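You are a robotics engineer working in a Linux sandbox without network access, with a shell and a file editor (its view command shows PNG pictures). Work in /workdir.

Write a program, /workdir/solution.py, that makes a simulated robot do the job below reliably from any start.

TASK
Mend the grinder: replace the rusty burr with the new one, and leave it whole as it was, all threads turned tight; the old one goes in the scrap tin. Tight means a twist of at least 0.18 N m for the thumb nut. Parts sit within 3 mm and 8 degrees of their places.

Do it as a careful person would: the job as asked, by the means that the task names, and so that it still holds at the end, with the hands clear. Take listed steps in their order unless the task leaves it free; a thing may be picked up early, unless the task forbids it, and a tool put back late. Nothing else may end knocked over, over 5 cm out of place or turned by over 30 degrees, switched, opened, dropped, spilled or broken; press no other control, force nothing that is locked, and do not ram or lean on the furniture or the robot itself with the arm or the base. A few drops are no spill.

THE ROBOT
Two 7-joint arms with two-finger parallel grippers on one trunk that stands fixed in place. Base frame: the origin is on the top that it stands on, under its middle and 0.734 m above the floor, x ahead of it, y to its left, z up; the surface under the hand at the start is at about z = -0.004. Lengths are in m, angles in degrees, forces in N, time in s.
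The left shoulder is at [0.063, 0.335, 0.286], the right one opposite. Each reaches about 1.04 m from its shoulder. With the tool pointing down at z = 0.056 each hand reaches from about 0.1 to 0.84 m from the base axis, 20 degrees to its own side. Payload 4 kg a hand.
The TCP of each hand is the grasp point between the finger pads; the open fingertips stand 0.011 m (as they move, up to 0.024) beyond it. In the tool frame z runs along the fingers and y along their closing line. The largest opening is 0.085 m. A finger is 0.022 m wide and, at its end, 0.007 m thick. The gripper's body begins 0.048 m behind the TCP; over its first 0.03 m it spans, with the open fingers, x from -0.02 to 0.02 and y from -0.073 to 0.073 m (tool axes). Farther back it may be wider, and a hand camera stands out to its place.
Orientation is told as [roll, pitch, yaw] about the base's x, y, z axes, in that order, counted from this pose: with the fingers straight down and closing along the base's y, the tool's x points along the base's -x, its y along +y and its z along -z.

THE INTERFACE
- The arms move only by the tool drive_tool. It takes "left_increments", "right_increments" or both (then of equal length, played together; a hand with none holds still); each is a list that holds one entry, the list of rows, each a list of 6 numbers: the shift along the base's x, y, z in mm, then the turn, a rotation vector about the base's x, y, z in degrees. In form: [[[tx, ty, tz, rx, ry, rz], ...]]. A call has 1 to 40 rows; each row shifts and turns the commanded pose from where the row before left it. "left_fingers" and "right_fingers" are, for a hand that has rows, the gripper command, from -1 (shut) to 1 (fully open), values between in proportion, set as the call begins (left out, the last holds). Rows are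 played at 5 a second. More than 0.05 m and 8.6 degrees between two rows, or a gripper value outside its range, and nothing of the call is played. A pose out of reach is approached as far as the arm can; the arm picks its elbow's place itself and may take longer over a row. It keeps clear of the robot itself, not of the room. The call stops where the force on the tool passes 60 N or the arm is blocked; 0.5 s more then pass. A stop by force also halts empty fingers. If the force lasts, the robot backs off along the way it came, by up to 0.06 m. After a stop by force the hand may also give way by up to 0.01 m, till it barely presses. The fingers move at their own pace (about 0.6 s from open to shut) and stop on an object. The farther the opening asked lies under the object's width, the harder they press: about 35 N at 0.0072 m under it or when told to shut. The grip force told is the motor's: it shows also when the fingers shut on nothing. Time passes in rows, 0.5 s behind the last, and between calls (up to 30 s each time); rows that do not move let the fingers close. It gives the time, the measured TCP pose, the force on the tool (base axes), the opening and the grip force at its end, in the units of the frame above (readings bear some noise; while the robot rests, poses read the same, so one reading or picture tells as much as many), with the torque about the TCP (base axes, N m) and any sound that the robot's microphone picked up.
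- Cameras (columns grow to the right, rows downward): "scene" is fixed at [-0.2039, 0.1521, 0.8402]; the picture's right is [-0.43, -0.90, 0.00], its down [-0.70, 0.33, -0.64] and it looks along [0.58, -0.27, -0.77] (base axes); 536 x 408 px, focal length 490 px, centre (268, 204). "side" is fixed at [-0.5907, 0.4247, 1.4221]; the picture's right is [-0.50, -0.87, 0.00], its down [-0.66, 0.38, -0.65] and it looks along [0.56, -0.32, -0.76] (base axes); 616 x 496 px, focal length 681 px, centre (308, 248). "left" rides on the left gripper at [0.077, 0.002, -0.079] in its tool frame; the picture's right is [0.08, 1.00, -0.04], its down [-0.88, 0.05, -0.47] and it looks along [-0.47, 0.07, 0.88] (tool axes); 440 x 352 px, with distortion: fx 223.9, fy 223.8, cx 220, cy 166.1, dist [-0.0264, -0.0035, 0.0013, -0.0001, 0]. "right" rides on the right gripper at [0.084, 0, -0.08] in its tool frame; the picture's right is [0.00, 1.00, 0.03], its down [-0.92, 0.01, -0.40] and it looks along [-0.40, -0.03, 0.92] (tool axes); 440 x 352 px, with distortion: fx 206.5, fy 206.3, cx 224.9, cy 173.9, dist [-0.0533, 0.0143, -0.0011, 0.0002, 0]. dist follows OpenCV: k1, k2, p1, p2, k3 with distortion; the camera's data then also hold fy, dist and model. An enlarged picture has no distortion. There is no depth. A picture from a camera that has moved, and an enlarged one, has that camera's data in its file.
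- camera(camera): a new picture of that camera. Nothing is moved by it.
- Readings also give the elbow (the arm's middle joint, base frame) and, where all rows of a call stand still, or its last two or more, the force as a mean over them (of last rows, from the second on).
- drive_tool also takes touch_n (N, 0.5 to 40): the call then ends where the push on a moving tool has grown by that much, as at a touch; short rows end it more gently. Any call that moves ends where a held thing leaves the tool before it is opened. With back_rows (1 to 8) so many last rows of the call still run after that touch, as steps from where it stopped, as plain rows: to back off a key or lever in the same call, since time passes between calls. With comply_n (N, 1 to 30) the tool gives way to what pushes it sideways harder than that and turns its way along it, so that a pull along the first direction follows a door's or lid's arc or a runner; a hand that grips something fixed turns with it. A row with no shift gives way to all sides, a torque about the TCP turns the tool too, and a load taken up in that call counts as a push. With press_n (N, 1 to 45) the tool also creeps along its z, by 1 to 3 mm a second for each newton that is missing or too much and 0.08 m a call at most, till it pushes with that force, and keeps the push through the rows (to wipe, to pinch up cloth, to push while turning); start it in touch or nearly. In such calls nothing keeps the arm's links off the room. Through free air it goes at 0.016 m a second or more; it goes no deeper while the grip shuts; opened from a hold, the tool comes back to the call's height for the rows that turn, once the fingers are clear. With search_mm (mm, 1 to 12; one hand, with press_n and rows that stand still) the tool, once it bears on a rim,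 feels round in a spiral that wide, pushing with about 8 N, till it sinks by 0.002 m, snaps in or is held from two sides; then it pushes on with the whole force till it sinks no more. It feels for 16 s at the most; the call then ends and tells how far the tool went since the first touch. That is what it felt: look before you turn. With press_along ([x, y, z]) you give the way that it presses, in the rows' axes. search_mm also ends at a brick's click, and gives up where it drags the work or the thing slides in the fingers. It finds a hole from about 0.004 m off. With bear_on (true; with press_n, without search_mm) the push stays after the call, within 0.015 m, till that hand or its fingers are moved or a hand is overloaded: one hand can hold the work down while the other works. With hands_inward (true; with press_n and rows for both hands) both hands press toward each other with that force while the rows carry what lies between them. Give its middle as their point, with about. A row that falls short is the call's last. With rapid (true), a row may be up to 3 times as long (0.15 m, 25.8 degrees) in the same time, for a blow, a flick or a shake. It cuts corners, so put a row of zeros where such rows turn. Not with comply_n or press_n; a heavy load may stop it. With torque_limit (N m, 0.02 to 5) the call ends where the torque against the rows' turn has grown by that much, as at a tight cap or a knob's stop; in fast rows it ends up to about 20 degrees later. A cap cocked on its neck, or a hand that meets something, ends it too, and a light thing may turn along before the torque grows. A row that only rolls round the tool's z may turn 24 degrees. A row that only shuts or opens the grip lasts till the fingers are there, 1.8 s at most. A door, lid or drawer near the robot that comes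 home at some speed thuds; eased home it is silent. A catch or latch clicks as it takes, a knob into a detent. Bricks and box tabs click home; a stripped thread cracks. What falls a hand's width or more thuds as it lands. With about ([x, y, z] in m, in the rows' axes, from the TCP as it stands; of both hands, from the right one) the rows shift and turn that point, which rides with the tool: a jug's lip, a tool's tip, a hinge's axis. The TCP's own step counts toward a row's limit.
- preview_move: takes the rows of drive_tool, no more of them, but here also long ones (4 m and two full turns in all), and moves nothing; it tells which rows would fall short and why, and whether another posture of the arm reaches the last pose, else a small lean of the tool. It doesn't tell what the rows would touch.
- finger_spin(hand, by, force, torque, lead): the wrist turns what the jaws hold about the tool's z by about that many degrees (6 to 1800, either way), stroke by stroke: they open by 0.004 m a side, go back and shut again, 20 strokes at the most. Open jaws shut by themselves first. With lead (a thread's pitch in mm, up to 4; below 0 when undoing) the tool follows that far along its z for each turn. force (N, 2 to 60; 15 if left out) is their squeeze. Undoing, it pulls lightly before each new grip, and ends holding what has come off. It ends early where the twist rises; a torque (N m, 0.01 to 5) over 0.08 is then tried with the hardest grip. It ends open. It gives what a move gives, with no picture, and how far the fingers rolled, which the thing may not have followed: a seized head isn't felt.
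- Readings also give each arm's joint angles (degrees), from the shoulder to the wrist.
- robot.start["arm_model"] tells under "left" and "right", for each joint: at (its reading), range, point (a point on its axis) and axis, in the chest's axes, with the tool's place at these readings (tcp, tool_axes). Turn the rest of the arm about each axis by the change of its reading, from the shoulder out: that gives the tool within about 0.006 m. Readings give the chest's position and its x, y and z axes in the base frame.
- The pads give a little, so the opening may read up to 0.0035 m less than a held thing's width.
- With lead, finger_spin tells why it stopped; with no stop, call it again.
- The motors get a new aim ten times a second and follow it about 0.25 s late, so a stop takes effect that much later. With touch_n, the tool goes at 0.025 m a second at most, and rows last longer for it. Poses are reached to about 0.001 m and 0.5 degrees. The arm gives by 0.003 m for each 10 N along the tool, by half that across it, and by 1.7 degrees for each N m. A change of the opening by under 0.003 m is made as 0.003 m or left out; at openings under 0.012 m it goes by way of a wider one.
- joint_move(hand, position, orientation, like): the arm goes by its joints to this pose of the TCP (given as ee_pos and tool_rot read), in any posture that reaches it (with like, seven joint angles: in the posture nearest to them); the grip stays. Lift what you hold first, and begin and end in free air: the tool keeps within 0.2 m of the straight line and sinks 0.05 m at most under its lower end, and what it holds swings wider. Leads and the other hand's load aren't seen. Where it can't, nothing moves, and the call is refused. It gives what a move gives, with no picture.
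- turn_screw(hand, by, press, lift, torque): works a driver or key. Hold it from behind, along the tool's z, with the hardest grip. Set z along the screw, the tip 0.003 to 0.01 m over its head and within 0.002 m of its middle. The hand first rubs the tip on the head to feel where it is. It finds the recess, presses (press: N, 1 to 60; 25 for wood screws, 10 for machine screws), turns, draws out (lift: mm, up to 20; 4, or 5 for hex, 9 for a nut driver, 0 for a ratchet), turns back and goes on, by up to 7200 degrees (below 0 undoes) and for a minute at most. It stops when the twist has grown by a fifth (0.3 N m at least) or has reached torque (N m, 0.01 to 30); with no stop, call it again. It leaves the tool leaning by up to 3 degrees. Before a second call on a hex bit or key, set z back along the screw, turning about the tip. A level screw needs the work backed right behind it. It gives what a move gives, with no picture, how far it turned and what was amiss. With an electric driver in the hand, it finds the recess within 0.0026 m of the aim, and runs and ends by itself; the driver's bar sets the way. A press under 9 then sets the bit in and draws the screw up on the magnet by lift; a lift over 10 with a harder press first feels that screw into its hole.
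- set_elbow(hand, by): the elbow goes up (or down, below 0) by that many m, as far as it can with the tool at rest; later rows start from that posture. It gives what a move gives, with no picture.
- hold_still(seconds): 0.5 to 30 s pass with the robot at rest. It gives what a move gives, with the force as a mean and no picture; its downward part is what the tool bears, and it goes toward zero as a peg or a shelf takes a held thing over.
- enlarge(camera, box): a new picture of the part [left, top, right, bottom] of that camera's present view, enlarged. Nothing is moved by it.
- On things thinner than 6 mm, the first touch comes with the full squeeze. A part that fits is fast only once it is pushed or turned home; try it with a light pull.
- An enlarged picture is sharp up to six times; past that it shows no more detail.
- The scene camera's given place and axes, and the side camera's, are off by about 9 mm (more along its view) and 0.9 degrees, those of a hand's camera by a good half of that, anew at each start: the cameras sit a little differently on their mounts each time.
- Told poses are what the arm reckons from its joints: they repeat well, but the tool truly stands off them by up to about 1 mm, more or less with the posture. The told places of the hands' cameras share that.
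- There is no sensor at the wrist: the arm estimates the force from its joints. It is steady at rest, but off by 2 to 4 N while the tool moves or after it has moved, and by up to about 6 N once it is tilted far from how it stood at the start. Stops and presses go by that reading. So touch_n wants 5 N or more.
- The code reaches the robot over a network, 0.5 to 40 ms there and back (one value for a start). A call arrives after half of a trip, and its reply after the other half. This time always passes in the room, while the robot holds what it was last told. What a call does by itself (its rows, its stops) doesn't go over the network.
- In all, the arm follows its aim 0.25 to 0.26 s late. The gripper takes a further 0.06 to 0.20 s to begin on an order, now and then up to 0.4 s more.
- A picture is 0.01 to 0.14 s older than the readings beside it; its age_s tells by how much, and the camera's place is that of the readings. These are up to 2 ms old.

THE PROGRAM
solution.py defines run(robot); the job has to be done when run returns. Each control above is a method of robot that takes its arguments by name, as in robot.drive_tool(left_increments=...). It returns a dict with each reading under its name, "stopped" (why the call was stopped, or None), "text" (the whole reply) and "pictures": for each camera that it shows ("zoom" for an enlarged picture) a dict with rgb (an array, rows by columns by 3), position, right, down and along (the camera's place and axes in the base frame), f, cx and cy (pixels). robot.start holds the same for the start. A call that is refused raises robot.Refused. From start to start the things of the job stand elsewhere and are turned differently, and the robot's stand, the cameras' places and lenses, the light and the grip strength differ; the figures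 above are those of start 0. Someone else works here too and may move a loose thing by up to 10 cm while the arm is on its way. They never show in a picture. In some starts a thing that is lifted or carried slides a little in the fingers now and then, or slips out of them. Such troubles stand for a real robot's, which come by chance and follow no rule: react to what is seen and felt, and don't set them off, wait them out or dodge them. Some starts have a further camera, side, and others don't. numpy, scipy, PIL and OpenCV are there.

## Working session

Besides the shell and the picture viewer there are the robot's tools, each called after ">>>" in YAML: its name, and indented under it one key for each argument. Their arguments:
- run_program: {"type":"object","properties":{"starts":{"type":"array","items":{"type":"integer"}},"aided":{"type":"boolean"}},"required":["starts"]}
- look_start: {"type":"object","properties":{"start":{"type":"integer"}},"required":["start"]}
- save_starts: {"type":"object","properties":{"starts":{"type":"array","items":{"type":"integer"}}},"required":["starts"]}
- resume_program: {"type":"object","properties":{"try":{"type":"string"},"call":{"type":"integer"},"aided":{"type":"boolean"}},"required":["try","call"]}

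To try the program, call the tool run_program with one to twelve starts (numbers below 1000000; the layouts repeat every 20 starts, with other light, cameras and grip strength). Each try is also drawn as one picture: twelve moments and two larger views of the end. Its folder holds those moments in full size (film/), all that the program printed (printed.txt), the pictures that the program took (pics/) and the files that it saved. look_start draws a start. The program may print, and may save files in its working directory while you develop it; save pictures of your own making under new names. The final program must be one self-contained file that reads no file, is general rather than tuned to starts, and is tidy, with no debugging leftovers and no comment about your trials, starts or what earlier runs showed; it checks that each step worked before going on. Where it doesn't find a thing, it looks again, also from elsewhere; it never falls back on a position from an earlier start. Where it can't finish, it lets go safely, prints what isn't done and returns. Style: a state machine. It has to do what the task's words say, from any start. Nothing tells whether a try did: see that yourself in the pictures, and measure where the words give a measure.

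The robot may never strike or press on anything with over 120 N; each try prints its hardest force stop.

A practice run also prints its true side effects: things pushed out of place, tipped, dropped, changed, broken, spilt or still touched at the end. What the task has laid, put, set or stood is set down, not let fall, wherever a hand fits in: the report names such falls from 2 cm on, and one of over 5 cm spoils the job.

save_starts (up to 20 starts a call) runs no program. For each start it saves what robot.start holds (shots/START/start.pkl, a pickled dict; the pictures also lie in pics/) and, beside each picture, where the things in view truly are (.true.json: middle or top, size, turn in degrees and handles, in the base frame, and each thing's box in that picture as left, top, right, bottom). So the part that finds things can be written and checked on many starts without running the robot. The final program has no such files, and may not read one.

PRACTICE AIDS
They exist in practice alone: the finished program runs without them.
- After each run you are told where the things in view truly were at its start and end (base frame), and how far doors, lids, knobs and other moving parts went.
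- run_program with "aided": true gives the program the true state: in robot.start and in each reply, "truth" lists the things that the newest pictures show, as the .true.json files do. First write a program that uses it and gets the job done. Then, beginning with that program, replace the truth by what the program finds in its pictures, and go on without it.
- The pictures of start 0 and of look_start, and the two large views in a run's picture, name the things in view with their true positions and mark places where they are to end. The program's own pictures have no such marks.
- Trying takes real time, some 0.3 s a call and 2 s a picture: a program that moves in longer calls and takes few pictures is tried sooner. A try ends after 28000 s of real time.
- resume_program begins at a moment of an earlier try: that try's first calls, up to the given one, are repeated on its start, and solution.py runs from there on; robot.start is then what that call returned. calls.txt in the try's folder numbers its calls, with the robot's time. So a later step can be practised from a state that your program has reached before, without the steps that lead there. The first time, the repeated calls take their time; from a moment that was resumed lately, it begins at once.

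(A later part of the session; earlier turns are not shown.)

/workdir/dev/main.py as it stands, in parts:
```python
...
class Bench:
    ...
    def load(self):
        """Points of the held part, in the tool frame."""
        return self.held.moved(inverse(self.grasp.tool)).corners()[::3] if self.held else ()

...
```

View /workdir/runs/045_start1029/film.png

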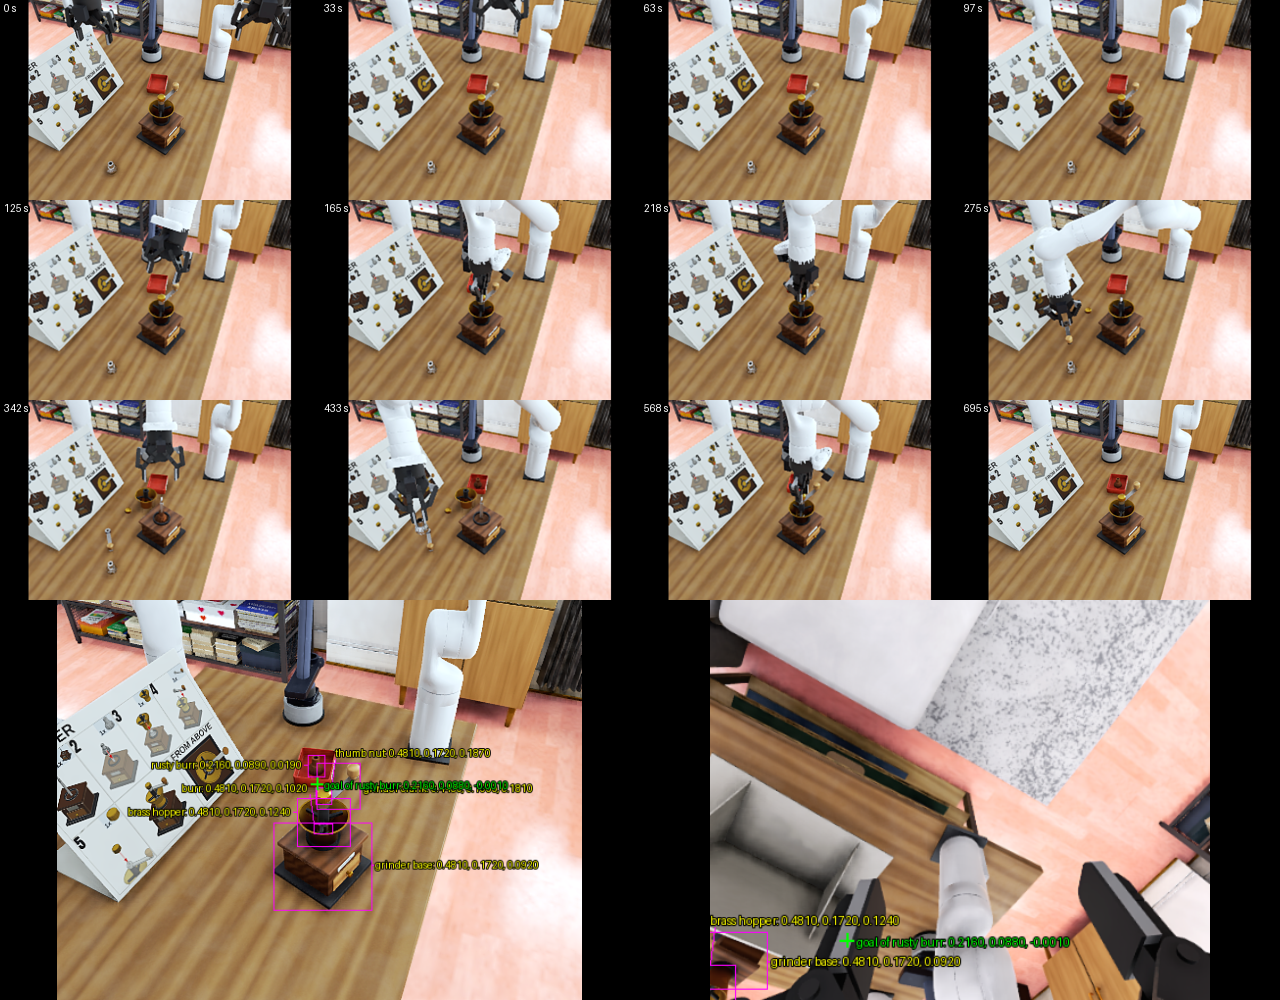

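View /workdir/runs/045_start1027/film.png

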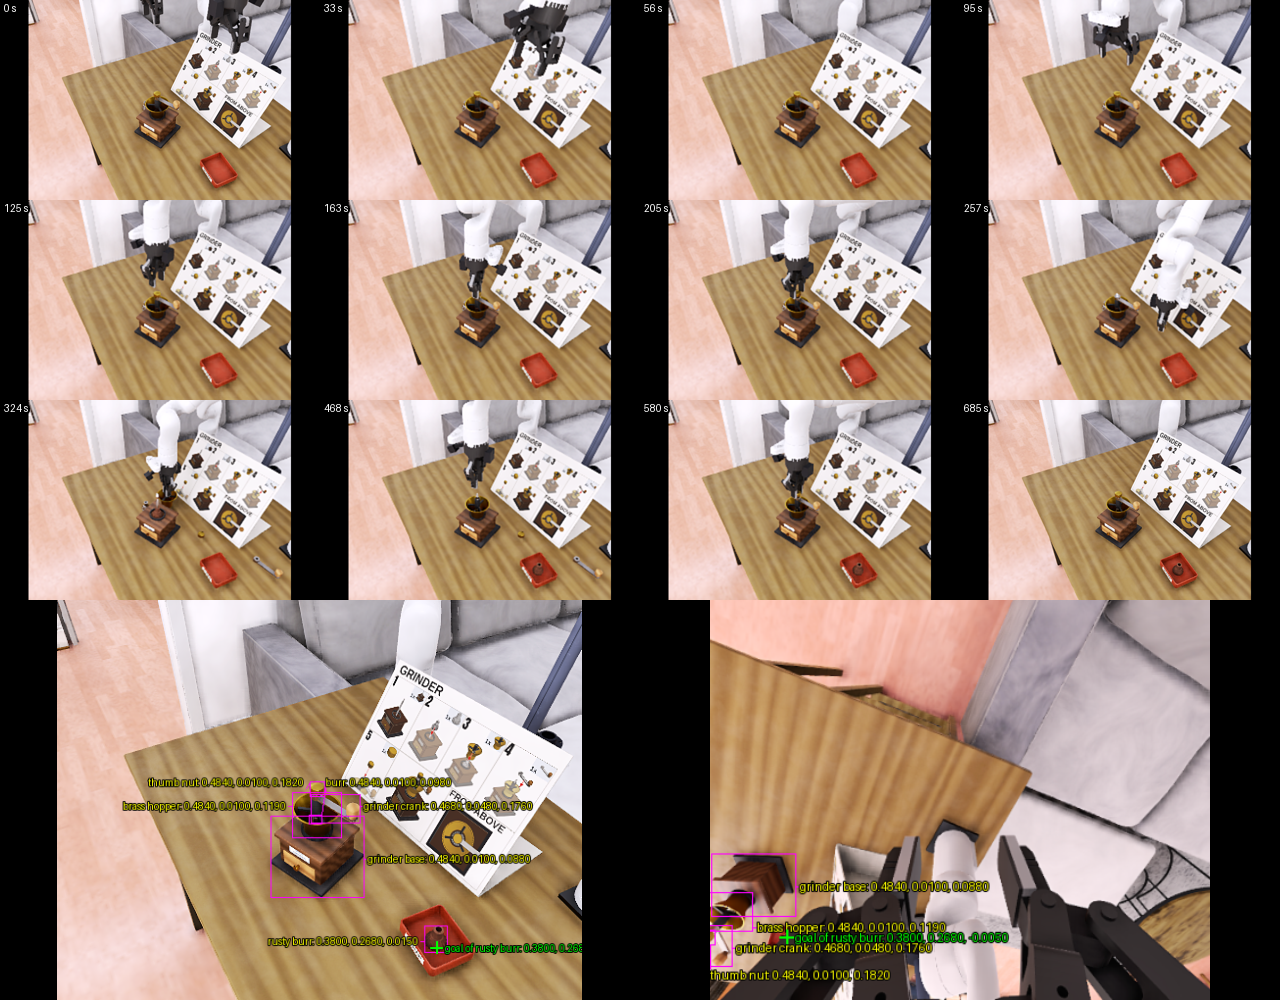

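>>> run_program:
  starts: [1034,1035,1036,1037,1038,1039,1040,1041,1050,1051,1052,1057]

```text
start 1034: the program ran to its end; ended at 897 s after 513 calls; force stops 0; side effects: none; picture: runs/046_start1034/film.png
truly, at the start (base frame, m): grinder base middle [0.557, 0.024, 0.089], turned 86.0 degrees; burr middle [0.418, -0.26, 0.016], turned 69.0 degrees; brass hopper middle [0.557, 0.024, 0.119], turned 86.0 degrees; grinder crank middle [0.56, 0.063, 0.172], turned 86.0 degrees; thumb nut middle [0.557, 0.024, 0.178], turned -82.0 degrees; rusty burr middle [0.557, 0.024, 0.099], turned 86.0 degrees; scrap top [0.398, 0.195, 0.001], turned 92.0 degrees; grinder leaflet middle [0.217, 0.014, 0.13], turned 88.0 degrees
truly, at the end (base frame, m): grinder base middle [0.557, 0.024, 0.089], turned 86.0 degrees; burr middle [0.557, 0.024, 0.099], turned 53.0 degrees; brass hopper middle [0.557, 0.023, 0.119], turned 86.0 degrees; grinder crank middle [0.561, 0.063, 0.173], turned 84.0 degrees; thumb nut middle [0.557, 0.024, 0.178], turned 3.0 degrees; rusty burr middle [0.397, 0.195, 0.02], turned -4.0 degrees; scrap top [0.398, 0.195, 0.001], turned 92.0 degrees
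Setback: stopped in row 3 (right hand): the held thing left the tool; the commanded pose is now the measured one
Setback: stopped in row 14 (right hand): the held thing left the tool; the commanded pose is now the measured one
Setback: stopped in row 10 (right hand): the held thing left the tool; the commanded pose is now the measured one
The thumb nut took a twist of 0.34 N m.
The grinder is mended.

start 1035: the program ran to its end; ended at 788 s after 445 calls; force stops 0; side effects: none; picture: runs/046_start1035/film.png
truly, at the start (base frame, m): grinder base middle [0.229, -0.022, 0.086], turned -90.0 degrees; burr middle [0.186, 0.217, 0.013], turned -97.0 degrees; brass hopper middle [0.229, -0.022, 0.116], turned -90.0 degrees; grinder crank middle [0.229, -0.061, 0.17], turned -90.0 degrees; thumb nut middle [0.229, -0.022, 0.175], turned -90.0 degrees; rusty burr middle [0.229, -0.022, 0.096], turned -90.0 degrees; scrap top [0.168, -0.199, -0.002], turned -105.0 degrees; grinder leaflet middle [0.47, 0.069, 0.127], turned -97.0 degrees
truly, at the end (base frame, m): grinder base middle [0.229, -0.021, 0.086], turned -90.0 degrees; burr middle [0.229, -0.021, 0.096], turned 22.0 degrees; brass hopper middle [0.229, -0.021, 0.116], turned -90.0 degrees; grinder crank middle [0.227, -0.061, 0.17], turned -92.0 degrees; thumb nut middle [0.229, -0.021, 0.175], turned 127.0 degrees; rusty burr middle [0.169, -0.2, 0.017], turned -150.0 degrees; scrap top [0.168, -0.199, -0.002], turned -105.0 degrees
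The thumb nut took a twist of 0.30 N m.
The grinder is mended.

start 1036: the program ran to its end; ended at 759 s after 426 calls; force stops 0; side effects: none; picture: runs/046_start1036/film.png
truly, at the start (base frame, m): grinder base middle [0.169, -0.081, 0.086], turned -127.0 degrees; burr middle [0.201, 0.167, 0.013], turned -63.0 degrees; brass hopper middle [0.169, -0.081, 0.115], turned -127.0 degrees; grinder crank middle [0.145, -0.113, 0.169], turned -127.0 degrees; thumb nut middle [0.169, -0.081, 0.174], turned -127.0 degrees; rusty burr middle [0.169, -0.081, 0.095], turned -127.0 degrees; scrap top [0.186, -0.269, -0.002], turned -74.0 degrees; grinder leaflet middle [0.487, 0.024, 0.127], turned -106.0 degrees
truly, at the end (base frame, m): grinder base middle [0.168, -0.082, 0.086], turned -127.0 degrees; burr middle [0.169, -0.082, 0.095], turned -49.0 degrees; brass hopper middle [0.168, -0.082, 0.115], turned -127.0 degrees; grinder crank middle [0.144, -0.112, 0.169], turned -129.0 degrees; thumb nut middle [0.168, -0.082, 0.174], turned -107.0 degrees; rusty burr middle [0.186, -0.269, 0.017], turned -128.0 degrees; scrap top [0.186, -0.269, -0.002], turned -74.0 degrees
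The thumb nut took a twist of 0.27 N m.
The grinder is mended.

start 1037: the program ran to its end; ended at 856 s after 472 calls; force stops 1, the hardest at 60 N; side effects: none; picture: runs/046_start1037/film.png
truly, at the start (base frame, m): grinder base middle [0.21, -0.077, 0.093], turned -97.0 degrees; burr middle [0.207, 0.181, 0.016], turned -76.0 degrees; brass hopper middle [0.21, -0.077, 0.125], turned -97.0 degrees; grinder crank middle [0.205, -0.119, 0.18], turned -97.0 degrees; thumb nut middle [0.21, -0.077, 0.189], turned -22.0 degrees; rusty burr middle [0.21, -0.077, 0.104], turned -97.0 degrees; scrap top [0.205, -0.25, 0.001], turned -78.0 degrees; grinder leaflet middle [0.427, 0.031, 0.129], turned -99.0 degrees; scrap tin middle [0.205, -0.25, 0.01], turned -78.0 degrees
truly, at the end (base frame, m): grinder base middle [0.21, -0.077, 0.093], turned -97.0 degrees; burr middle [0.209, -0.077, 0.104], turned 74.0 degrees; brass hopper middle [0.21, -0.077, 0.125], turned -98.0 degrees; grinder crank middle [0.204, -0.118, 0.182], turned -98.0 degrees; thumb nut middle [0.21, -0.077, 0.187], turned -78.0 degrees; rusty burr middle [0.205, -0.25, 0.021], turned -123.0 degrees; scrap top [0.205, -0.25, 0.001], turned -78.0 degrees
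Setback: stopped in row 2 (right hand): the force on the tool passed its limit at 60 N (the readings are from after the stop); the commanded pose is now the measured one
The thumb nut took a twist of 0.29 N m.
The grinder is mended.

start 1038: the program ran to its end; ended at 879 s after 597 calls; force stops 0; side effects: none; picture: runs/046_start1038/film.png
truly, at the start (base frame, m): grinder base middle [0.054, -0.188, 0.081], turned -104.0 degrees; burr middle [0.234, 0.109, 0.009], turned -106.0 degrees; brass hopper middle [0.054, -0.188, 0.11], turned -104.0 degrees; grinder crank middle [0.044, -0.226, 0.162], turned -104.0 degrees; thumb nut middle [0.054, -0.188, 0.169], turned 168.0 degrees; rusty burr middle [0.054, -0.188, 0.09], turned -104.0 degrees; scrap top [0.222, -0.338, -0.006], turned -83.0 degrees; grinder leaflet middle [0.468, -0.098, 0.123], turned -107.0 degrees; scrap tin middle [0.222, -0.338, 0.003], turned -83.0 degrees
truly, at the end (base frame, m): grinder base middle [0.054, -0.189, 0.081], turned -104.0 degrees; burr middle [0.054, -0.189, 0.09], turned -106.0 degrees; brass hopper middle [0.054, -0.19, 0.11], turned -105.0 degrees; grinder crank middle [0.043, -0.226, 0.163], turned -107.0 degrees; thumb nut middle [0.054, -0.189, 0.168], turned 105.0 degrees; rusty burr middle [0.222, -0.337, 0.013], turned -119.0 degrees; scrap top [0.222, -0.338, -0.006], turned -83.0 degrees
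The thumb nut took a twist of 0.26 N m.
The grinder is mended.

start 1039: the program ran to its end; ended at 726 s after 396 calls; force stops 0; side effects: none; picture: runs/046_start1039/film.png
truly, at the start (base frame, m): grinder base middle [0.204, -0.018, 0.091], turned -48.0 degrees; burr middle [0.181, 0.234, 0.015], turned -104.0 degrees; brass hopper middle [0.204, -0.018, 0.122], turned -48.0 degrees; grinder crank middle [0.231, -0.049, 0.179], turned -48.0 degrees; thumb nut middle [0.204, -0.018, 0.184], turned -48.0 degrees; rusty burr middle [0.204, -0.018, 0.101], turned -48.0 degrees; scrap top [0.166, -0.192, 0.0], turned -88.0 degrees; grinder leaflet middle [0.423, -0.035, 0.128], turned -91.0 degrees
truly, at the end (base frame, m): grinder base middle [0.203, -0.018, 0.091], turned -48.0 degrees; burr middle [0.203, -0.018, 0.101], turned -164.0 degrees; brass hopper middle [0.204, -0.018, 0.122], turned -48.0 degrees; grinder crank middle [0.23, -0.049, 0.179], turned -50.0 degrees; thumb nut middle [0.203, -0.018, 0.184], turned -110.0 degrees; rusty burr middle [0.169, -0.191, 0.02], turned -76.0 degrees; scrap top [0.166, -0.192, 0.0], turned -88.0 degrees
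The thumb nut took a twist of 0.40 N m.
The grinder is mended.

start 1040: the program ran to its end; ended at 789 s after 433 calls; force stops 0; side effects: none; picture: runs/046_start1040/film.png
truly, at the start (base frame, m): grinder base middle [0.201, -0.014, 0.088], turned -57.0 degrees; burr middle [0.248, 0.098, 0.015], turned -84.0 degrees; brass hopper middle [0.201, -0.014, 0.118], turned -57.0 degrees; grinder crank middle [0.223, -0.048, 0.173], turned -57.0 degrees; thumb nut middle [0.201, -0.014, 0.178], turned -57.0 degrees; rusty burr middle [0.201, -0.014, 0.098], turned -57.0 degrees; scrap top [0.272, -0.336, 0.0], turned -83.0 degrees; grinder leaflet middle [0.467, -0.179, 0.129], turned -80.0 degrees; scrap tin middle [0.272, -0.336, 0.008], turned -83.0 degrees
truly, at the end (base frame, m): grinder base middle [0.201, -0.015, 0.088], turned -57.0 degrees; burr middle [0.201, -0.015, 0.098], turned -80.0 degrees; brass hopper middle [0.201, -0.015, 0.118], turned -58.0 degrees; grinder crank middle [0.221, -0.049, 0.173], turned -60.0 degrees; thumb nut middle [0.201, -0.015, 0.178], turned -95.0 degrees; rusty burr middle [0.274, -0.335, 0.019], turned -57.0 degrees; scrap top [0.272, -0.336, 0.0], turned -83.0 degrees
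The thumb nut took a twist of 0.34 N m.
The grinder is mended.

start 1041: the program ran to its end; ended at 795 s after 432 calls; force stops 0; side effects: none; picture: runs/046_start1041/film.png
truly, at the start (base frame, m): grinder base middle [0.246, 0.026, 0.095], turned -131.0 degrees; burr middle [0.238, 0.226, 0.018], turned -54.0 degrees; brass hopper middle [0.246, 0.026, 0.127], turned -131.0 degrees; grinder crank middle [0.218, -0.006, 0.182], turned -131.0 degrees; thumb nut middle [0.246, 0.026, 0.191], turned -58.0 degrees; rusty burr middle [0.246, 0.026, 0.106], turned -131.0 degrees; scrap top [0.25, -0.194, 0.002], turned -60.0 degrees; grinder leaflet middle [0.52, 0.006, 0.131], turned -91.0 degrees; scrap tin middle [0.25, -0.194, 0.011], turned -60.0 degrees
truly, at the end (base frame, m): grinder base middle [0.246, 0.026, 0.095], turned -131.0 degrees; burr middle [0.246, 0.026, 0.106], turned -86.0 degrees; brass hopper middle [0.247, 0.026, 0.127], turned -131.0 degrees; grinder crank middle [0.219, -0.005, 0.184], turned -132.0 degrees; thumb nut middle [0.246, 0.026, 0.19], turned -165.0 degrees; rusty burr middle [0.25, -0.194, 0.022], turned -141.0 degrees; scrap top [0.25, -0.194, 0.002], turned -60.0 degrees
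Setback: the hand did not follow
Setback: stopped in row 4 (right hand): the held thing left the tool; the commanded pose is now the measured one
The thumb nut took a twist of 0.31 N m.
The grinder is mended.

start 1050: the program ran to its end; ended at 729 s after 391 calls; force stops 0; side effects: none; picture: runs/046_start1050/film.png
truly, at the start (base frame, m): grinder base middle [0.489, 0.054, 0.085], turned 153.0 degrees; burr middle [0.724, 0.053, 0.012], turned -157.0 degrees; brass hopper middle [0.489, 0.054, 0.115], turned 153.0 degrees; grinder crank middle [0.453, 0.073, 0.168], turned 153.0 degrees; thumb nut middle [0.489, 0.054, 0.176], turned -23.0 degrees; rusty burr middle [0.489, 0.054, 0.095], turned 153.0 degrees; scrap top [0.315, 0.108, -0.003], turned -177.0 degrees; scrap tin middle [0.315, 0.108, 0.005], turned -177.0 degrees; grinder leaflet middle [0.587, -0.21, 0.126], turned 159.0 degrees
truly, at the end (base frame, m): grinder base middle [0.489, 0.054, 0.085], turned 152.0 degrees; burr middle [0.489, 0.054, 0.095], turned -127.0 degrees; brass hopper middle [0.489, 0.054, 0.115], turned 151.0 degrees; grinder crank middle [0.455, 0.073, 0.17], turned 150.0 degrees; thumb nut middle [0.489, 0.054, 0.175], turned 71.0 degrees; rusty burr middle [0.315, 0.107, 0.016], turned -88.0 degrees; scrap top [0.315, 0.108, -0.003], turned -177.0 degrees
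The thumb nut took a twist of 0.35 N m.
The grinder is mended.

start 1051: the program ran to its end; ended at 754 s after 418 calls; force stops 0; side effects: none; picture: runs/046_start1051/film.png
truly, at the start (base frame, m): grinder base middle [0.235, -0.039, 0.094], turned -75.0 degrees; burr middle [0.179, 0.259, 0.017], turned -89.0 degrees; brass hopper middle [0.235, -0.039, 0.126], turned -75.0 degrees; grinder crank middle [0.246, -0.08, 0.18], turned -75.0 degrees; thumb nut middle [0.235, -0.039, 0.19], turned -87.0 degrees; rusty burr middle [0.235, -0.039, 0.104], turned -75.0 degrees; scrap top [0.165, -0.207, 0.001], turned -97.0 degrees; grinder leaflet middle [0.485, -0.001, 0.13], turned -109.0 degrees; scrap tin middle [0.165, -0.207, 0.01], turned -97.0 degrees
truly, at the end (base frame, m): grinder base middle [0.235, -0.04, 0.094], turned -75.0 degrees; burr middle [0.235, -0.04, 0.104], turned -59.0 degrees; brass hopper middle [0.235, -0.039, 0.126], turned -75.0 degrees; grinder crank middle [0.245, -0.08, 0.182], turned -77.0 degrees; thumb nut middle [0.235, -0.04, 0.188], turned 87.0 degrees; rusty burr middle [0.166, -0.208, 0.021], turned -120.0 degrees; scrap top [0.165, -0.207, 0.001], turned -97.0 degrees
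The thumb nut took a twist of 0.33 N m.
The grinder is mended.

start 1052: the program ran to its end; ended at 637 s after 360 calls; force stops 0; side effects: none; picture: runs/046_start1052/film.png
truly, at the start (base frame, m): grinder base middle [0.188, -0.133, 0.093], turned -104.0 degrees; burr middle [0.193, 0.151, 0.018], turned -75.0 degrees; brass hopper middle [0.188, -0.133, 0.123], turned -104.0 degrees; grinder crank middle [0.178, -0.173, 0.177], turned -104.0 degrees; thumb nut middle [0.188, -0.133, 0.185], turned 68.0 degrees; rusty burr middle [0.188, -0.133, 0.102], turned -104.0 degrees; scrap top [0.226, -0.319, 0.002], turned -86.0 degrees; grinder leaflet middle [0.489, -0.087, 0.131], turned -76.0 degrees
truly, at the end (base frame, m): grinder base middle [0.188, -0.132, 0.093], turned -104.0 degrees; burr middle [0.188, -0.133, 0.102], turned -45.0 degrees; brass hopper middle [0.188, -0.132, 0.123], turned -103.0 degrees; grinder crank middle [0.177, -0.171, 0.179], turned -106.0 degrees; thumb nut middle [0.188, -0.132, 0.184], turned -2.0 degrees; rusty burr middle [0.226, -0.32, 0.022], turned -134.0 degrees; scrap top [0.226, -0.319, 0.002], turned -86.0 degrees
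The thumb nut took a twist of 0.37 N m.
The grinder is mended.

start 1057: the program ran to its end; ended at 729 s after 416 calls; force stops 0; side effects: none; picture: runs/046_start1057/film.png
truly, at the start (base frame, m): grinder base middle [0.21, -0.077, 0.093], turned -97.0 degrees; burr middle [0.207, 0.181, 0.016], turned -76.0 degrees; brass hopper middle [0.21, -0.077, 0.125], turned -97.0 degrees; grinder crank middle [0.205, -0.119, 0.18], turned -97.0 degrees; thumb nut middle [0.21, -0.077, 0.189], turned -22.0 degrees; rusty burr middle [0.21, -0.077, 0.104], turned -97.0 degrees; scrap top [0.205, -0.25, 0.001], turned -78.0 degrees; grinder leaflet middle [0.427, 0.031, 0.129], turned -99.0 degrees; scrap tin middle [0.205, -0.25, 0.01], turned -78.0 degrees
truly, at the end (base frame, m): grinder base middle [0.21, -0.077, 0.093], turned -97.0 degrees; burr middle [0.21, -0.077, 0.104], turned -91.0 degrees; brass hopper middle [0.209, -0.077, 0.125], turned -98.0 degrees; grinder crank middle [0.204, -0.118, 0.182], turned -98.0 degrees; thumb nut middle [0.21, -0.077, 0.187], turned -107.0 degrees; rusty burr middle [0.206, -0.249, 0.021], turned -123.0 degrees; scrap top [0.205, -0.25, 0.001], turned -78.0 degrees
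The thumb nut took a twist of 0.33 N m.
The grinder is mended.
```

```bash
cd /workdir && cat src/30_arm.py
```

```text
# ---------------------------------------------------------------- arms

PAD = 0.016  # a part is gripped this far beyond the TCP
GAP = 0.003  # the least room that a hand wants
REST = np.zeros((2, 6))  # rows that let the arm come to rest


class Trouble(Exception):
    """A step did not work."""


class NoWay(Trouble):
    """A hand cannot get to a pose; it has not moved."""

    def __str__(self):
        return "there is no clear way for the hand"


class Limb(Body):
    """A part of the robot itself."""


def tool_pose(at, yaw, pitch=0.0, beyond=0.0):
    """The tool pose that has its point beyond the TCP at a place.  Pitch raises the camera."""
    axes = turn(Z, yaw) @ turn(Y, pitch) @ np.diag([-1, 1, -1])
    return pose(at - beyond * axes[:, 2], axes)


def heading(tool):
    return bearing(tool[:3, 1]) - 90


def straight(a, b, step=0.04):
    """Poses from a (left out) to b, each within one row of the last."""
    shift, twist = b[:3, 3] - a[:3, 3], turn_between(a, b)
    count = int(max(norm(shift) / step, norm(twist) / 8)) + 1
    return [pose(a[:3, 3] + shift * part, turn(twist, part) @ a[:3, :3]) for part in np.arange(1, count + 1) / count]


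def rod(a, b, radius):
    end = norm(b - a) / MM + 45
    axes = Rotation.align_vectors([b - a], [Z])[0].as_matrix()
    return Limb([Lathe([(0, -45), (radius, -45), (radius, end), (0, end)], [], [])], pose(a, axes))


def fingers(opening):
    """The fingers' shape in the tool frame."""
    half = opening / 2 / MM
    tip = 24.5 - 57 + np.sqrt(57 ** 2 - (half - 5) ** 2)
    return [Bar((-wide, half + inner, tip - back), (wide, half + outer, tip - front), yaw) for yaw in (0, 180)
            for wide, inner, outer, back, front in ((12, -0.3, 9, 40, -1), (9, 6, 16, 60, 10), (20, 4, 32, 75, 40))]


def hand_balls(opening):
    """Balls (x, y, z, radius) in the tool frame that cover pads, fingers, body, wrist and camera."""
    half = opening / 2
    pads = [(x, half + y, z, radius) for x in (-0.005, 0.005)
            for y, z, radius in ((0.0035, 0.017, 0.0075), (0.005, 0.004, 0.009), (0.007, -0.011, 0.011))]
    finger = np.array([*pads, (0, half + 0.016, -0.034, 0.022), (0, 0.030 + half / 2, -0.064, 0.026)])
    return np.vstack([finger, finger * [1, -1, 1, 1], grid([0], [0], span(0.08, 0.04) - 0.18, [0.046]),
                      (0.085, 0, -0.09, 0.034), (0.06, 0, -0.13, 0.036)])


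class Arm:
    """One arm with its gripper and its hand camera."""

    def __init__(self, robot, side):
        self.robot, self.side, self.reading = robot, side, robot.start
        model = robot.start["arm_model"][side]
        joints = np.array(model["point"])
        self.shoulder = robot.start["chest position"] + np.r_[joints[0, :2], joints[1, 2]]
        self.links = norm(np.diff([joints[1], joints[3], joints[5], model["tcp"]], axis=0))
        self.mirror = np.array([1, np.sign(self.shoulder[1]), 1])
        self.swing = np.sign(model["axis"][0][2])
        aside = self.mirror * [0.2, 0.6, 0.43]
        self.home = tool_pose(aside, self.easy_yaw(aside))
        self.fix, self.white, self.calibrated = np.zeros(6), np.ones(3), False
        self.stops, self.snags = [], []  # the poses that it last set out from, and those at which it got stuck
        self.lens = View(robot.start["pictures"][side], self.fix)
        self.lens.told = inverse(self.tool) @ self.lens.told
        self.take(robot.start)

    # readings

    def take(self, reading):
        """Take over a reading after which the commanded pose, aim, is the measured one."""
        self.reading = reading
        self.aim, self.samples = self.tool, 1

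    def read(self, name):
        return np.array(self.reading[f"{self.side}_{name}"])

    @property
    def tool(self):
        axes = Rotation.from_euler("xyz", self.read("tool_rot"), degrees=True).as_matrix()
        return pose(self.read("ee_pos"), axes @ np.diag([-1, 1, -1]))

    @property
    def opening(self):
        return float(self.read("gripper_width"))

    @property
    def twist(self):
        return float(self.read("ft_torque")[2])

    @property
    def bent_back(self):
        """Whether the shoulder or the wrist has bent over backward."""
        angles = self.read("joint angles")
        return angles[5] < 0 or angles[1] < -15 and abs(angles[2]) > 90

    @property
    def wound(self):
        """Whether a joint that rolls is at its end."""
        return abs(self.read("joint angles")[::2]).max() > 173

    def bodies(self):
        """This arm, as something for the other to keep clear of."""
        chain = [self.shoulder * [1, 1, 0], self.shoulder, self.read("elbow"),
                 carry(self.tool, -Z * self.links[2]), self.tool[:3, 3]]
        return [rod(*link) for link in zip(chain, chain[1:], (59, 59, 55, 50))]

    # pictures

    def picture(self, box):
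        picture = self.robot.enlarge(camera=self.side, box=[int(edge) for edge in box])["pictures"]["zoom"]
        return View(picture, self.fix, self.white, [Body(fingers(self.opening), self.tool)])

    def look(self, body, margin):
        """An enlarged view of a body and a margin round it."""
        near = carry(inverse(self.tool), body.corners())[:, None] + margin * unit(grid(*[(-1, 0, 1)] * 3))
        pixels = np.clip(self.lens.project(near).reshape(-1, 2), 0, self.lens.size)
        half = np.clip(np.max(np.ptp(pixels, axis=0) / self.lens.size), 0.18, 1) * self.lens.size / 2
        middle = np.clip((pixels.min(0) + pixels.max(0)) / 2, half, self.lens.size - half)
        return self.picture([*(middle - half), *(middle + half)])

    def look_round(self):
        """Two views that cover all that the fingers leave free."""
        return [self.picture(np.multiply(box, np.tile(self.lens.size, 2)))
                for box in ((0, 0, 0.6, 0.6), (0.4, 0, 1, 0.6))]

    # planning

    def easy_yaw(self, at):
        """The yaw with the wrist in the middle of its range: the camera faces the shoulder."""
        return bearing(at - self.shoulder) + 180

    def posture(self, tools, sway=0.0):
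        """Elbow, wrist and the joints' least distance from their limits, with the elbow swayed so far from up."""
        upper, fore, hand = self.links
        ahead, along = tools[:, :3, 0], tools[:, :3, 2]
        wrist = tools[:, :3, 3] - hand * along
        far, out = norm(wrist - self.shoulder), unit(wrist - self.shoulder)
        cosine = np.clip((upper ** 2 + far ** 2 - fore ** 2) / (2 * upper * far), -1, 1)[:, None]
        up = Rotation.from_rotvec(out * sway, degrees=True).apply(unit(Z - out * out[:, 2:]))
        elbow = self.shoulder + upper * (cosine * out + np.sqrt(1 - cosine ** 2) * up)
        forearm = unit(wrist - elbow)
        fold = np.degrees(np.arccos(np.clip((far ** 2 - upper ** 2 - fore ** 2) / (2 * upper * fore), -1, 1)))
        bend = np.degrees(np.arccos((forearm * along).sum(1)))
        roll = bearing([(forearm * ahead).sum(1), (forearm * tools[:, :3, 1]).sum(1)])
        snags = [norm((tools - snag)[:, :3, 3]) / MM + 90 * norm(ahead - snag[:3, 0]) - 30 for snag in self.snags]
        return elbow, wrist, np.min([fold - 15, 141 - fold, bend - 10, 114 - bend, (175 - abs(roll)) / 2, *snags,
                                     165 - abs(bearing(out.T)), (far * norm(out[:, :2]) - 0.15) / (3 * MM)], 0)

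    def elbow_room(self, tools, bodies, sway):
        """For each tool pose, the gap between the swayed arm and the things that the robot does not dodge itself."""
        elbow, wrist, _ = self.posture(tools, sway)
        centres = np.vstack([np.linspace(wrist, elbow, 8), np.linspace(elbow, self.shoulder, 8)[1:-2]])
        gaps = [body.distance(centres).min(0) - 0.064 for body in bodies if not isinstance(body, Limb)]
        return np.min([np.ones(len(tools)), *gaps], 0)

    def room(self, tools, opening, bodies, load=()):
        """For each tool pose, the gap between the bodies and the hand, its load and the arm."""
        elbow, wrist, _ = self.posture(tools)
        balls = np.vstack([hand_balls(opening), np.c_[np.reshape(load, (-1, 3)), np.zeros(len(load))]])
        centres = np.hstack([balls[:, :3] @ tools[:, :3, :3].transpose(0, 2, 1) + tools[:, None, :3, 3],
                             np.linspace(wrist, elbow, 7, axis=1)])
        gaps = np.min([body.distance(centres) - np.r_[balls[:, 3], [0.052] * 7] for body in bodies], (0, 2))
        return np.min([gaps, *(self.elbow_room(tools, bodies, sway) for sway in (-25, 25))], 0)

    def merit(self, tools, rise, opening, bodies, gap=GAP, load=()):
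        """How well the tool can go to each pose and straight up from it: under 0 not, 1 with ease."""
        ups = np.unique(np.linspace(0, rise, 4))
        tools = np.array([shifted(tool, Z * up) for tool in tools for up in ups])
        ease = np.array([self.posture(tools)[2] / 25, (self.room(tools, opening, bodies, load) - gap) / 0.03])
        ease = ease.reshape(2, -1, len(ups)).min(2)
        return np.minimum(ease.min(0), 1) + 0.02 * np.clip(ease, 0, 3).sum(0) * (ease.min(0) > 0)

    def arc(self, a, b, height, bulge):
        """Poses from over a to over b: round the shoulder, at that height at least, and within reach."""
        outs = [(tool[:3, 3] - self.shoulder)[:2] for tool in (a, b)]
        yaws = [bearing(out) + 180 + wrap(heading(tool) - bearing(out) - 180) for out, tool in zip(outs, (a, b))]
        leans = [pose(axes=turn(Z, -yaw) @ tool[:3, :3]) for yaw, tool in zip(yaws, (a, b))]
        ends = np.array([[bearing(out), norm(out), max(tool[2, 3], height) - self.shoulder[2], yaw]
                         for out, tool, yaw in zip(outs, (a, b), yaws)])
        count = int(max(*abs(ends[1] - ends[0]) / [3, 0.025, 0.025, 7], abs(bulge) / 0.01)) + 2
        for part in np.linspace(0, 1, count):
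            angle, far, up, yaw = ends[0] + part * (ends[1] - ends[0])
            out, axes = turn(Z, angle)[:, 0], turn(Z, yaw) @ turn(turn_between(*leans), part) @ leans[0][:3, :3]
            at = (far + bulge * np.sin(np.pi * part)) * out + up * Z
            wrist = at - self.links[2] * axes[:, 2]
            beyond = norm(wrist[:2]) - np.sqrt(max((self.links[:2].sum() - 0.014) ** 2 - wrist[2] ** 2, 0))
            yield pose(self.shoulder + at - max(beyond, 0) * unit(wrist * [1, 1, 0]), axes)

    def route(self, start, goal, bodies, load):
        """The lowest way up, across and down that is in reach and clear of the bodies."""
        routes = []
        for height, bulge in itertools.product(np.arange(min(start[2, 3], goal[2, 3]), 0.48, 0.03), (0, 0.1, -0.1)):
            corners = [start, *self.arc(start, goal, height, bulge), goal]
            path = np.array([start] + [tool for a, b in zip(corners, corners[1:]) for tool in straight(a, b)])
            room, ease = self.room(path, self.opening, bodies, load), self.posture(path)[2]
            need = np.min([room[end] - 0.003 + 0.2 * norm(path[:, :2, 3] - path[end, :2, 3]) for end in (0, -1)], 0)
            strain = max(min(0, ease[0] - 1) - ease.min(), 0)
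            routes.append((min((room - np.minimum(need, 0.03)).min(), 0) - 0.005 * strain, path[1:]))
            if routes[-1][0] == 0:
                break
        spare, path = max(routes, key=lambda entry: entry[0], default=(-1, None))
        if spare < -0.018:
            raise NoWay
        return path

    def way_to(self, goal, bodies, load):
        """A route to a pose: if need be by way of home, or first back through the hand's last stops."""
        for stops in (self.stops[:count] + via for count in range(len(self.stops) + 1) for via in ([], [self.home])):
            with contextlib.suppress(NoWay):
                return np.vstack([self.route(a, b, bodies, load) for a, b in zip([self.aim, *stops], [*stops, goal])])
        raise NoWay

    # moves

    def drive(self, rows, opening=None, **options):
        """Play rows of shifts (m) and turns; give why they were stopped, if they were."""
        if opening is not None:
            options[f"{self.side}_fingers"] = float(np.clip(opening / 0.0425 - 1, -1, 1))
        for some in np.split(np.array(rows), range(40, len(rows), 40)):
            options[f"{self.side}_increments"] = [(some / [MM, MM, MM, 1, 1, 1]).tolist()]
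            self.reading = self.robot.drive_tool(**options)
            for row in some:
                self.aim = shifted(turned(self.aim, row[3:], self.aim[:3, 3]), row[:3])
            astray = norm((self.tool - self.aim)[:3, 3]) > 0.005 or norm(turn_between(self.tool, self.aim)) > 3
            if self.reading["stopped"] or astray or "press_n" in options:
                self.take(self.reading)
                return self.reading["stopped"] or "the hand did not follow"
        return None

    def follow(self, path, **options):
        path = [self.aim, *straight(self.aim, path[0]), *path[1:]]
        rows = [np.r_[b[:3, 3] - a[:3, 3], turn_between(a, b)] for a, b in zip(path, path[1:])]
        return self.drive([*rows, *REST], **options)

    def go(self, path, **options):
        """Follow a path through free air.  The poses reached scatter round the aim, which their mean corrects."""
        stopped = self.follow(path, **options)
        if stopped:
            raise Trouble(stopped)
        shift, twist = (self.tool - self.aim)[:3, 3], turn_between(self.aim, self.tool)
        self.samples = min(self.samples + 1, 8) if norm(shift) < 1.6 * MM and norm(twist) < 1.2 else 1
        self.aim = shifted(turned(self.aim, twist / self.samples, self.aim[:3, 3]), shift / self.samples)

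    def move(self, goal, step=0.03, **options):
        self.go(straight(self.aim, goal, step), **options)

    def rise(self, by, step=0.015, **options):
        self.move(shifted(self.aim, Z * by), step, **options)

    def feel(self, goal, step=0.002, force=6):
        """Move gently up or down; tell whether something was touched.  A touch leaves the aim on its line."""
        touched = bool(self.follow(straight(self.aim, goal, step), touch_n=force))
        if touched and norm((self.tool - goal)[:2, 3]) < 0.003 and norm(turn_between(self.tool, goal)) < 2:
            self.aim = shifted(goal, Z * (self.tool - goal)[2, 3])
        return touched

    def roll(self, angle, rise=0.0, step=23.5):
        """Turn about the tool's own axis, counterclockwise from above."""
        count = int(abs(angle) / step) + 1
        stopped = self.drive([np.r_[Z * rise, -self.aim[:3, 2] * angle] / count] * count)
        if stopped:
            raise Trouble(stopped)

    def jaws(self, opening):
        self.drive(REST[:1], opening)

    def raise_elbow(self, sag):
        """Put the elbow up again if it has sunk by more than that."""
        if self.posture(self.tool[None])[0][0, 2] - self.read("elbow")[2] > sag:
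            self.take(self.robot.set_elbow(hand=self.side, by=0.2))

    def travel(self, goal, bodies, load):
        """Go to a pose.  The elbow sways on the way: where that matters, stop often to put it up."""
        path, self.stops = self.way_to(goal, bodies, load), [self.aim, *self.stops[:2]]
        free = all(min(self.posture(path, sway)[2].min(), self.elbow_room(path, bodies, sway).min()) > 0
                   for sway in span(75, 15))
        for leg in np.array_split(path, 1 if free else len(path) // 6 + 1):
            self.raise_elbow(0.12 if free else 0.035)
            opening = self.opening
            try:
                self.go(leg)
            except Trouble:
                if abs(self.opening - opening) < 0.003:
                    self.snags.append(self.tool)
                raise

    def stow(self):
        """Go home by the joints, into a posture with each of them near its middle."""
        at = self.home[:3, 3]
        self.take(self.robot.joint_move(
            hand=self.side, position=at.tolist(), orientation=[0, 0, float(wrap(self.easy_yaw(at)))],
            like=[float(self.swing * bearing(at - self.shoulder)), 0, 0, 87, 0, 93, 0]))
```

```bash
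cd /workdir/runs/046_start1037 && ls pics | head -8; ls pics | wc -l; python - <<'E'
import glob,json,numpy as np
np.set_printoptions(precision=3,suppress=True)
L=[l.split() for l in open('calls.txt')]
print(L[100], L[-1])
f=sorted(glob.glob('pics/*.json'))
print(json.load(open(f[30])).keys())
E
```

```text
000_left.json
000_left.png
000_right.json
000_right.png
000_scene.json
000_scene.png
000_side.json
000_side.png
210
['101', '188.9', 's', 'drive_tool'] ['472', '856.1', 's', 'drive_tool']
dict_keys(['position', 'right', 'down', 'along', 'f', 'cx', 'cy', 'age_s'])
```

View /workdir/runs/046_start1037/film.png

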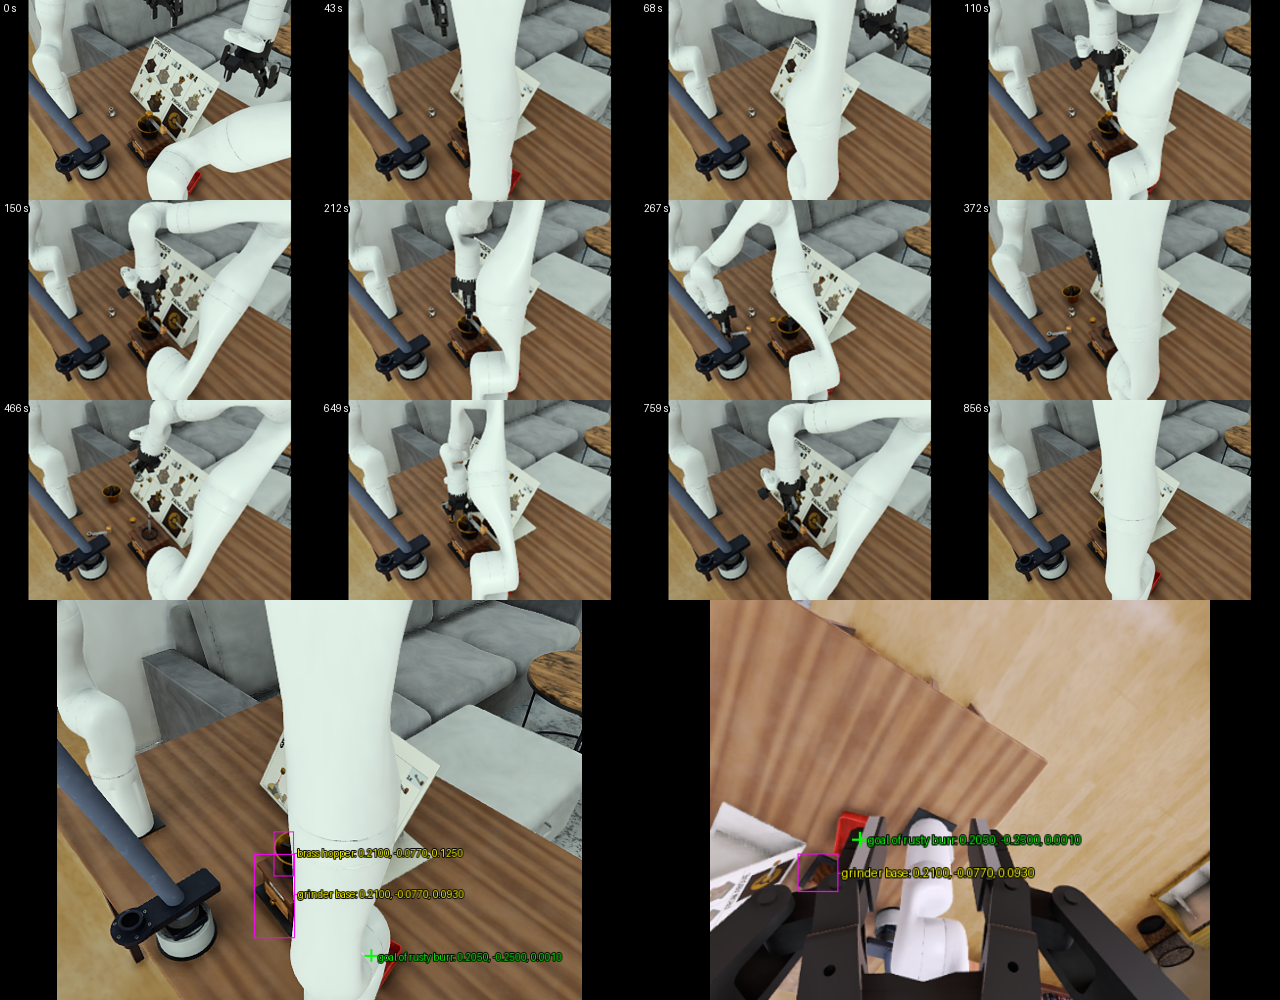

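```bash
cd /workdir/runs/046_start1037 && python - <<'E'
import glob,json,numpy as np
np.set_printoptions(precision=3,suppress=True)
L=[l.split() for l in open('calls.txt')]
enl=[l for l in L if l[3]=='enlarge']
f=[x for x in sorted(glob.glob('pics/*.json')) if not x.startswith('pics/000')]
print(len(enl),len(f))
for l,x in list(zip(enl,f))[18:]:
    j=json.load(open(x)); print(l[0],l[1],x[5:8],np.array(j['position']),int(j['f']),end=' | ')
E
```

```text
101 101
62 111.1 078 [ 0.13  -0.032  0.389] 811 | 63 111.4 079 [ 0.13  -0.032  0.389] 838 | 66 121.3 083 [ 0.27  -0.133  0.341] 648 | 67 121.7 084 [ 0.27  -0.133  0.341] 1089 | 124 229.4 151 [ 0.271 -0.133  0.315] 788 | 126 235.4 153 [0.269 0.164 0.151] 788 | 131 243.2 159 [0.269 0.165 0.159] 886 | 134 248.2 162 [0.224 0.005 0.328] 618 | 135 248.5 163 [0.224 0.005 0.328] 508 | 140 256.5 169 [0.223 0.004 0.312] 412 | 142 261.3 171 [-0.005  0.189  0.144] 414 | 147 269.6 177 [-0.006  0.19   0.153] 463 | 157 286.5 188 [ 0.218 -0.159  0.336] 638 | 158 286.8 189 [ 0.218 -0.159  0.336] 638 | 163 299.7 195 [ 0.217 -0.159  0.371] 443 | 168 309.7 200 [0.345 0.3   0.209] 445 | 173 318.2 206 [0.344 0.3   0.218] 505 | 192 354.9 227 [ 0.233 -0.152  0.441] 921 | 194 358.8 229 [ 0.134 -0.101  0.371] 671 | 196 362.8 231 [ 0.218 -0.109  0.419] 893 | 198 366.9 233 [ 0.285 -0.054  0.371] 672 | 200 368.7 235 [ 0.285 -0.054  0.421] 848 | 208 383.5 244 [ 0.193 -0.089  0.33 ] 913 | 209 383.6 245 [ 0.193 -0.089  0.33 ] 1175 | 214 395.9 251 [ 0.193 -0.088  0.364] 763 | 218 401.7 255 [ 0.258 -0.261  0.238] 323 | 220 403.8 257 [ 0.182 -0.252  0.207] 763 | 225 411.9 262 [ 0.183 -0.252  0.215] 911 | 226 412.0 263 [ 0.183 -0.252  0.215] 911 | 247 451.6 286 [0.221 0.178 0.213] 822 | 252 459.4 291 [0.23  0.178 0.199] 813 | 259 473.8 299 [ 0.209 -0.108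  0.377] 1118 | 262 476.4 302 [ 0.188 -0.062  0.364] 821 | 267 490.5 307 [ 0.188 -0.061  0.331] 1276 | 273 500.2 314 [0.342 0.301 0.217] 453 | 278 508.7 319 [0.343 0.301 0.203] 440 | 283 516.8 324 [ 0.242 -0.117  0.381] 965 | 286 519.4 328 [ 0.217 -0.16   0.368] 445 | 291 533.0 333 [ 0.218 -0.16   0.338] 643 | 299 547.0 342 [0.006 0.198 0.16 ] 423 | 301 553.5 344 [0.174 0.151 0.325] 375 | 302 553.6 345 [0.174 0.151 0.325] 372 | 303 553.7 346 [0.174 0.151 0.325] 505 | 304 557.8 347 [0.174 0.151 0.325] 491 | 305 562.0 348 [0.174 0.151 0.325] 490 | 306 566.0 349 [0.174 0.151 0.325] 465 | 307 569.6 350 [0.174 0.151 0.325] 304 | 310 580.2 354 [0.123 0.186 0.176] 256 | 313 598.1 357 [0.051 0.202 0.161] 421 | 314 598.5 358 [0.051 0.202 0.161] 289 | 319 610.5 363 [0.051 0.203 0.146] 412 | 321 616.2 366 [ 0.188 -0.03   0.324] 495 | 324 619.1 369 [0.222 0.005 0.311] 412 | 329 626.7 374 [0.223 0.005 0.33 ] 517 | 332 632.0 377 [0.274 0.163 0.161] 747 | 339 641.8 384 [0.275 0.163 0.146] 780 | 341 644.0 386 [0.315 0.131 0.151] 780 | 346 651.0 392 [0.314 0.132 0.171] 926 | 348 654.2 394 [0.346 0.062 0.325] 375 | 349 654.3 395 [0.346 0.062 0.325] 372 | 350 654.4 396 [0.346 0.062 0.325] 1294 | 351 654.9 397 [0.346 0.062 0.325] 1195 | 352 655.4 398 [0.346 0.062 0.325] 1255 | 355 660.0 401 [0.291 0.061 0.159] 969 | 358 669.3 404 [0.27  0.164 0.158] 747 | 359 669.4 405 [0.27  0.164 0.158] 1074 | 364 678.0 410 [0.271 0.163 0.146] 796 | 368 684.2 415 [ 0.161 -0.087  0.323] 485 | 371 687.0 418 [ 0.134 -0.046  0.31 ] 780 | 382 708.1 429 [ 0.133 -0.046  0.293] 924 | 388 718.9 435 [ 0.132 -0.047  0.291] 913 | 394 728.5 442 [ 0.133 -0.045  0.289] 903 | 400 738.5 448 [ 0.133 -0.045  0.289] 903 | 406 749.0 454 [ 0.133 -0.045  0.288] 903 | 412 759.3 461 [ 0.132 -0.046  0.286] 892 | 418 768.9 467 [ 0.133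 -0.046  0.287] 911 | 424 779.7 473 [ 0.134 -0.045  0.288] 913 | 430 789.8 479 [ 0.134 -0.045  0.286] 912 | 436 800.0 486 [ 0.133 -0.045  0.285] 911 | 442 810.1 492 [ 0.133 -0.046  0.285] 904 | 448 819.9 498 [ 0.133 -0.045  0.284] 911 | 454 829.6 504 [ 0.133 -0.045  0.284] 903 | 463 837.9 513 [ 0.145 -0.025  0.34 ] 1089 | 
```

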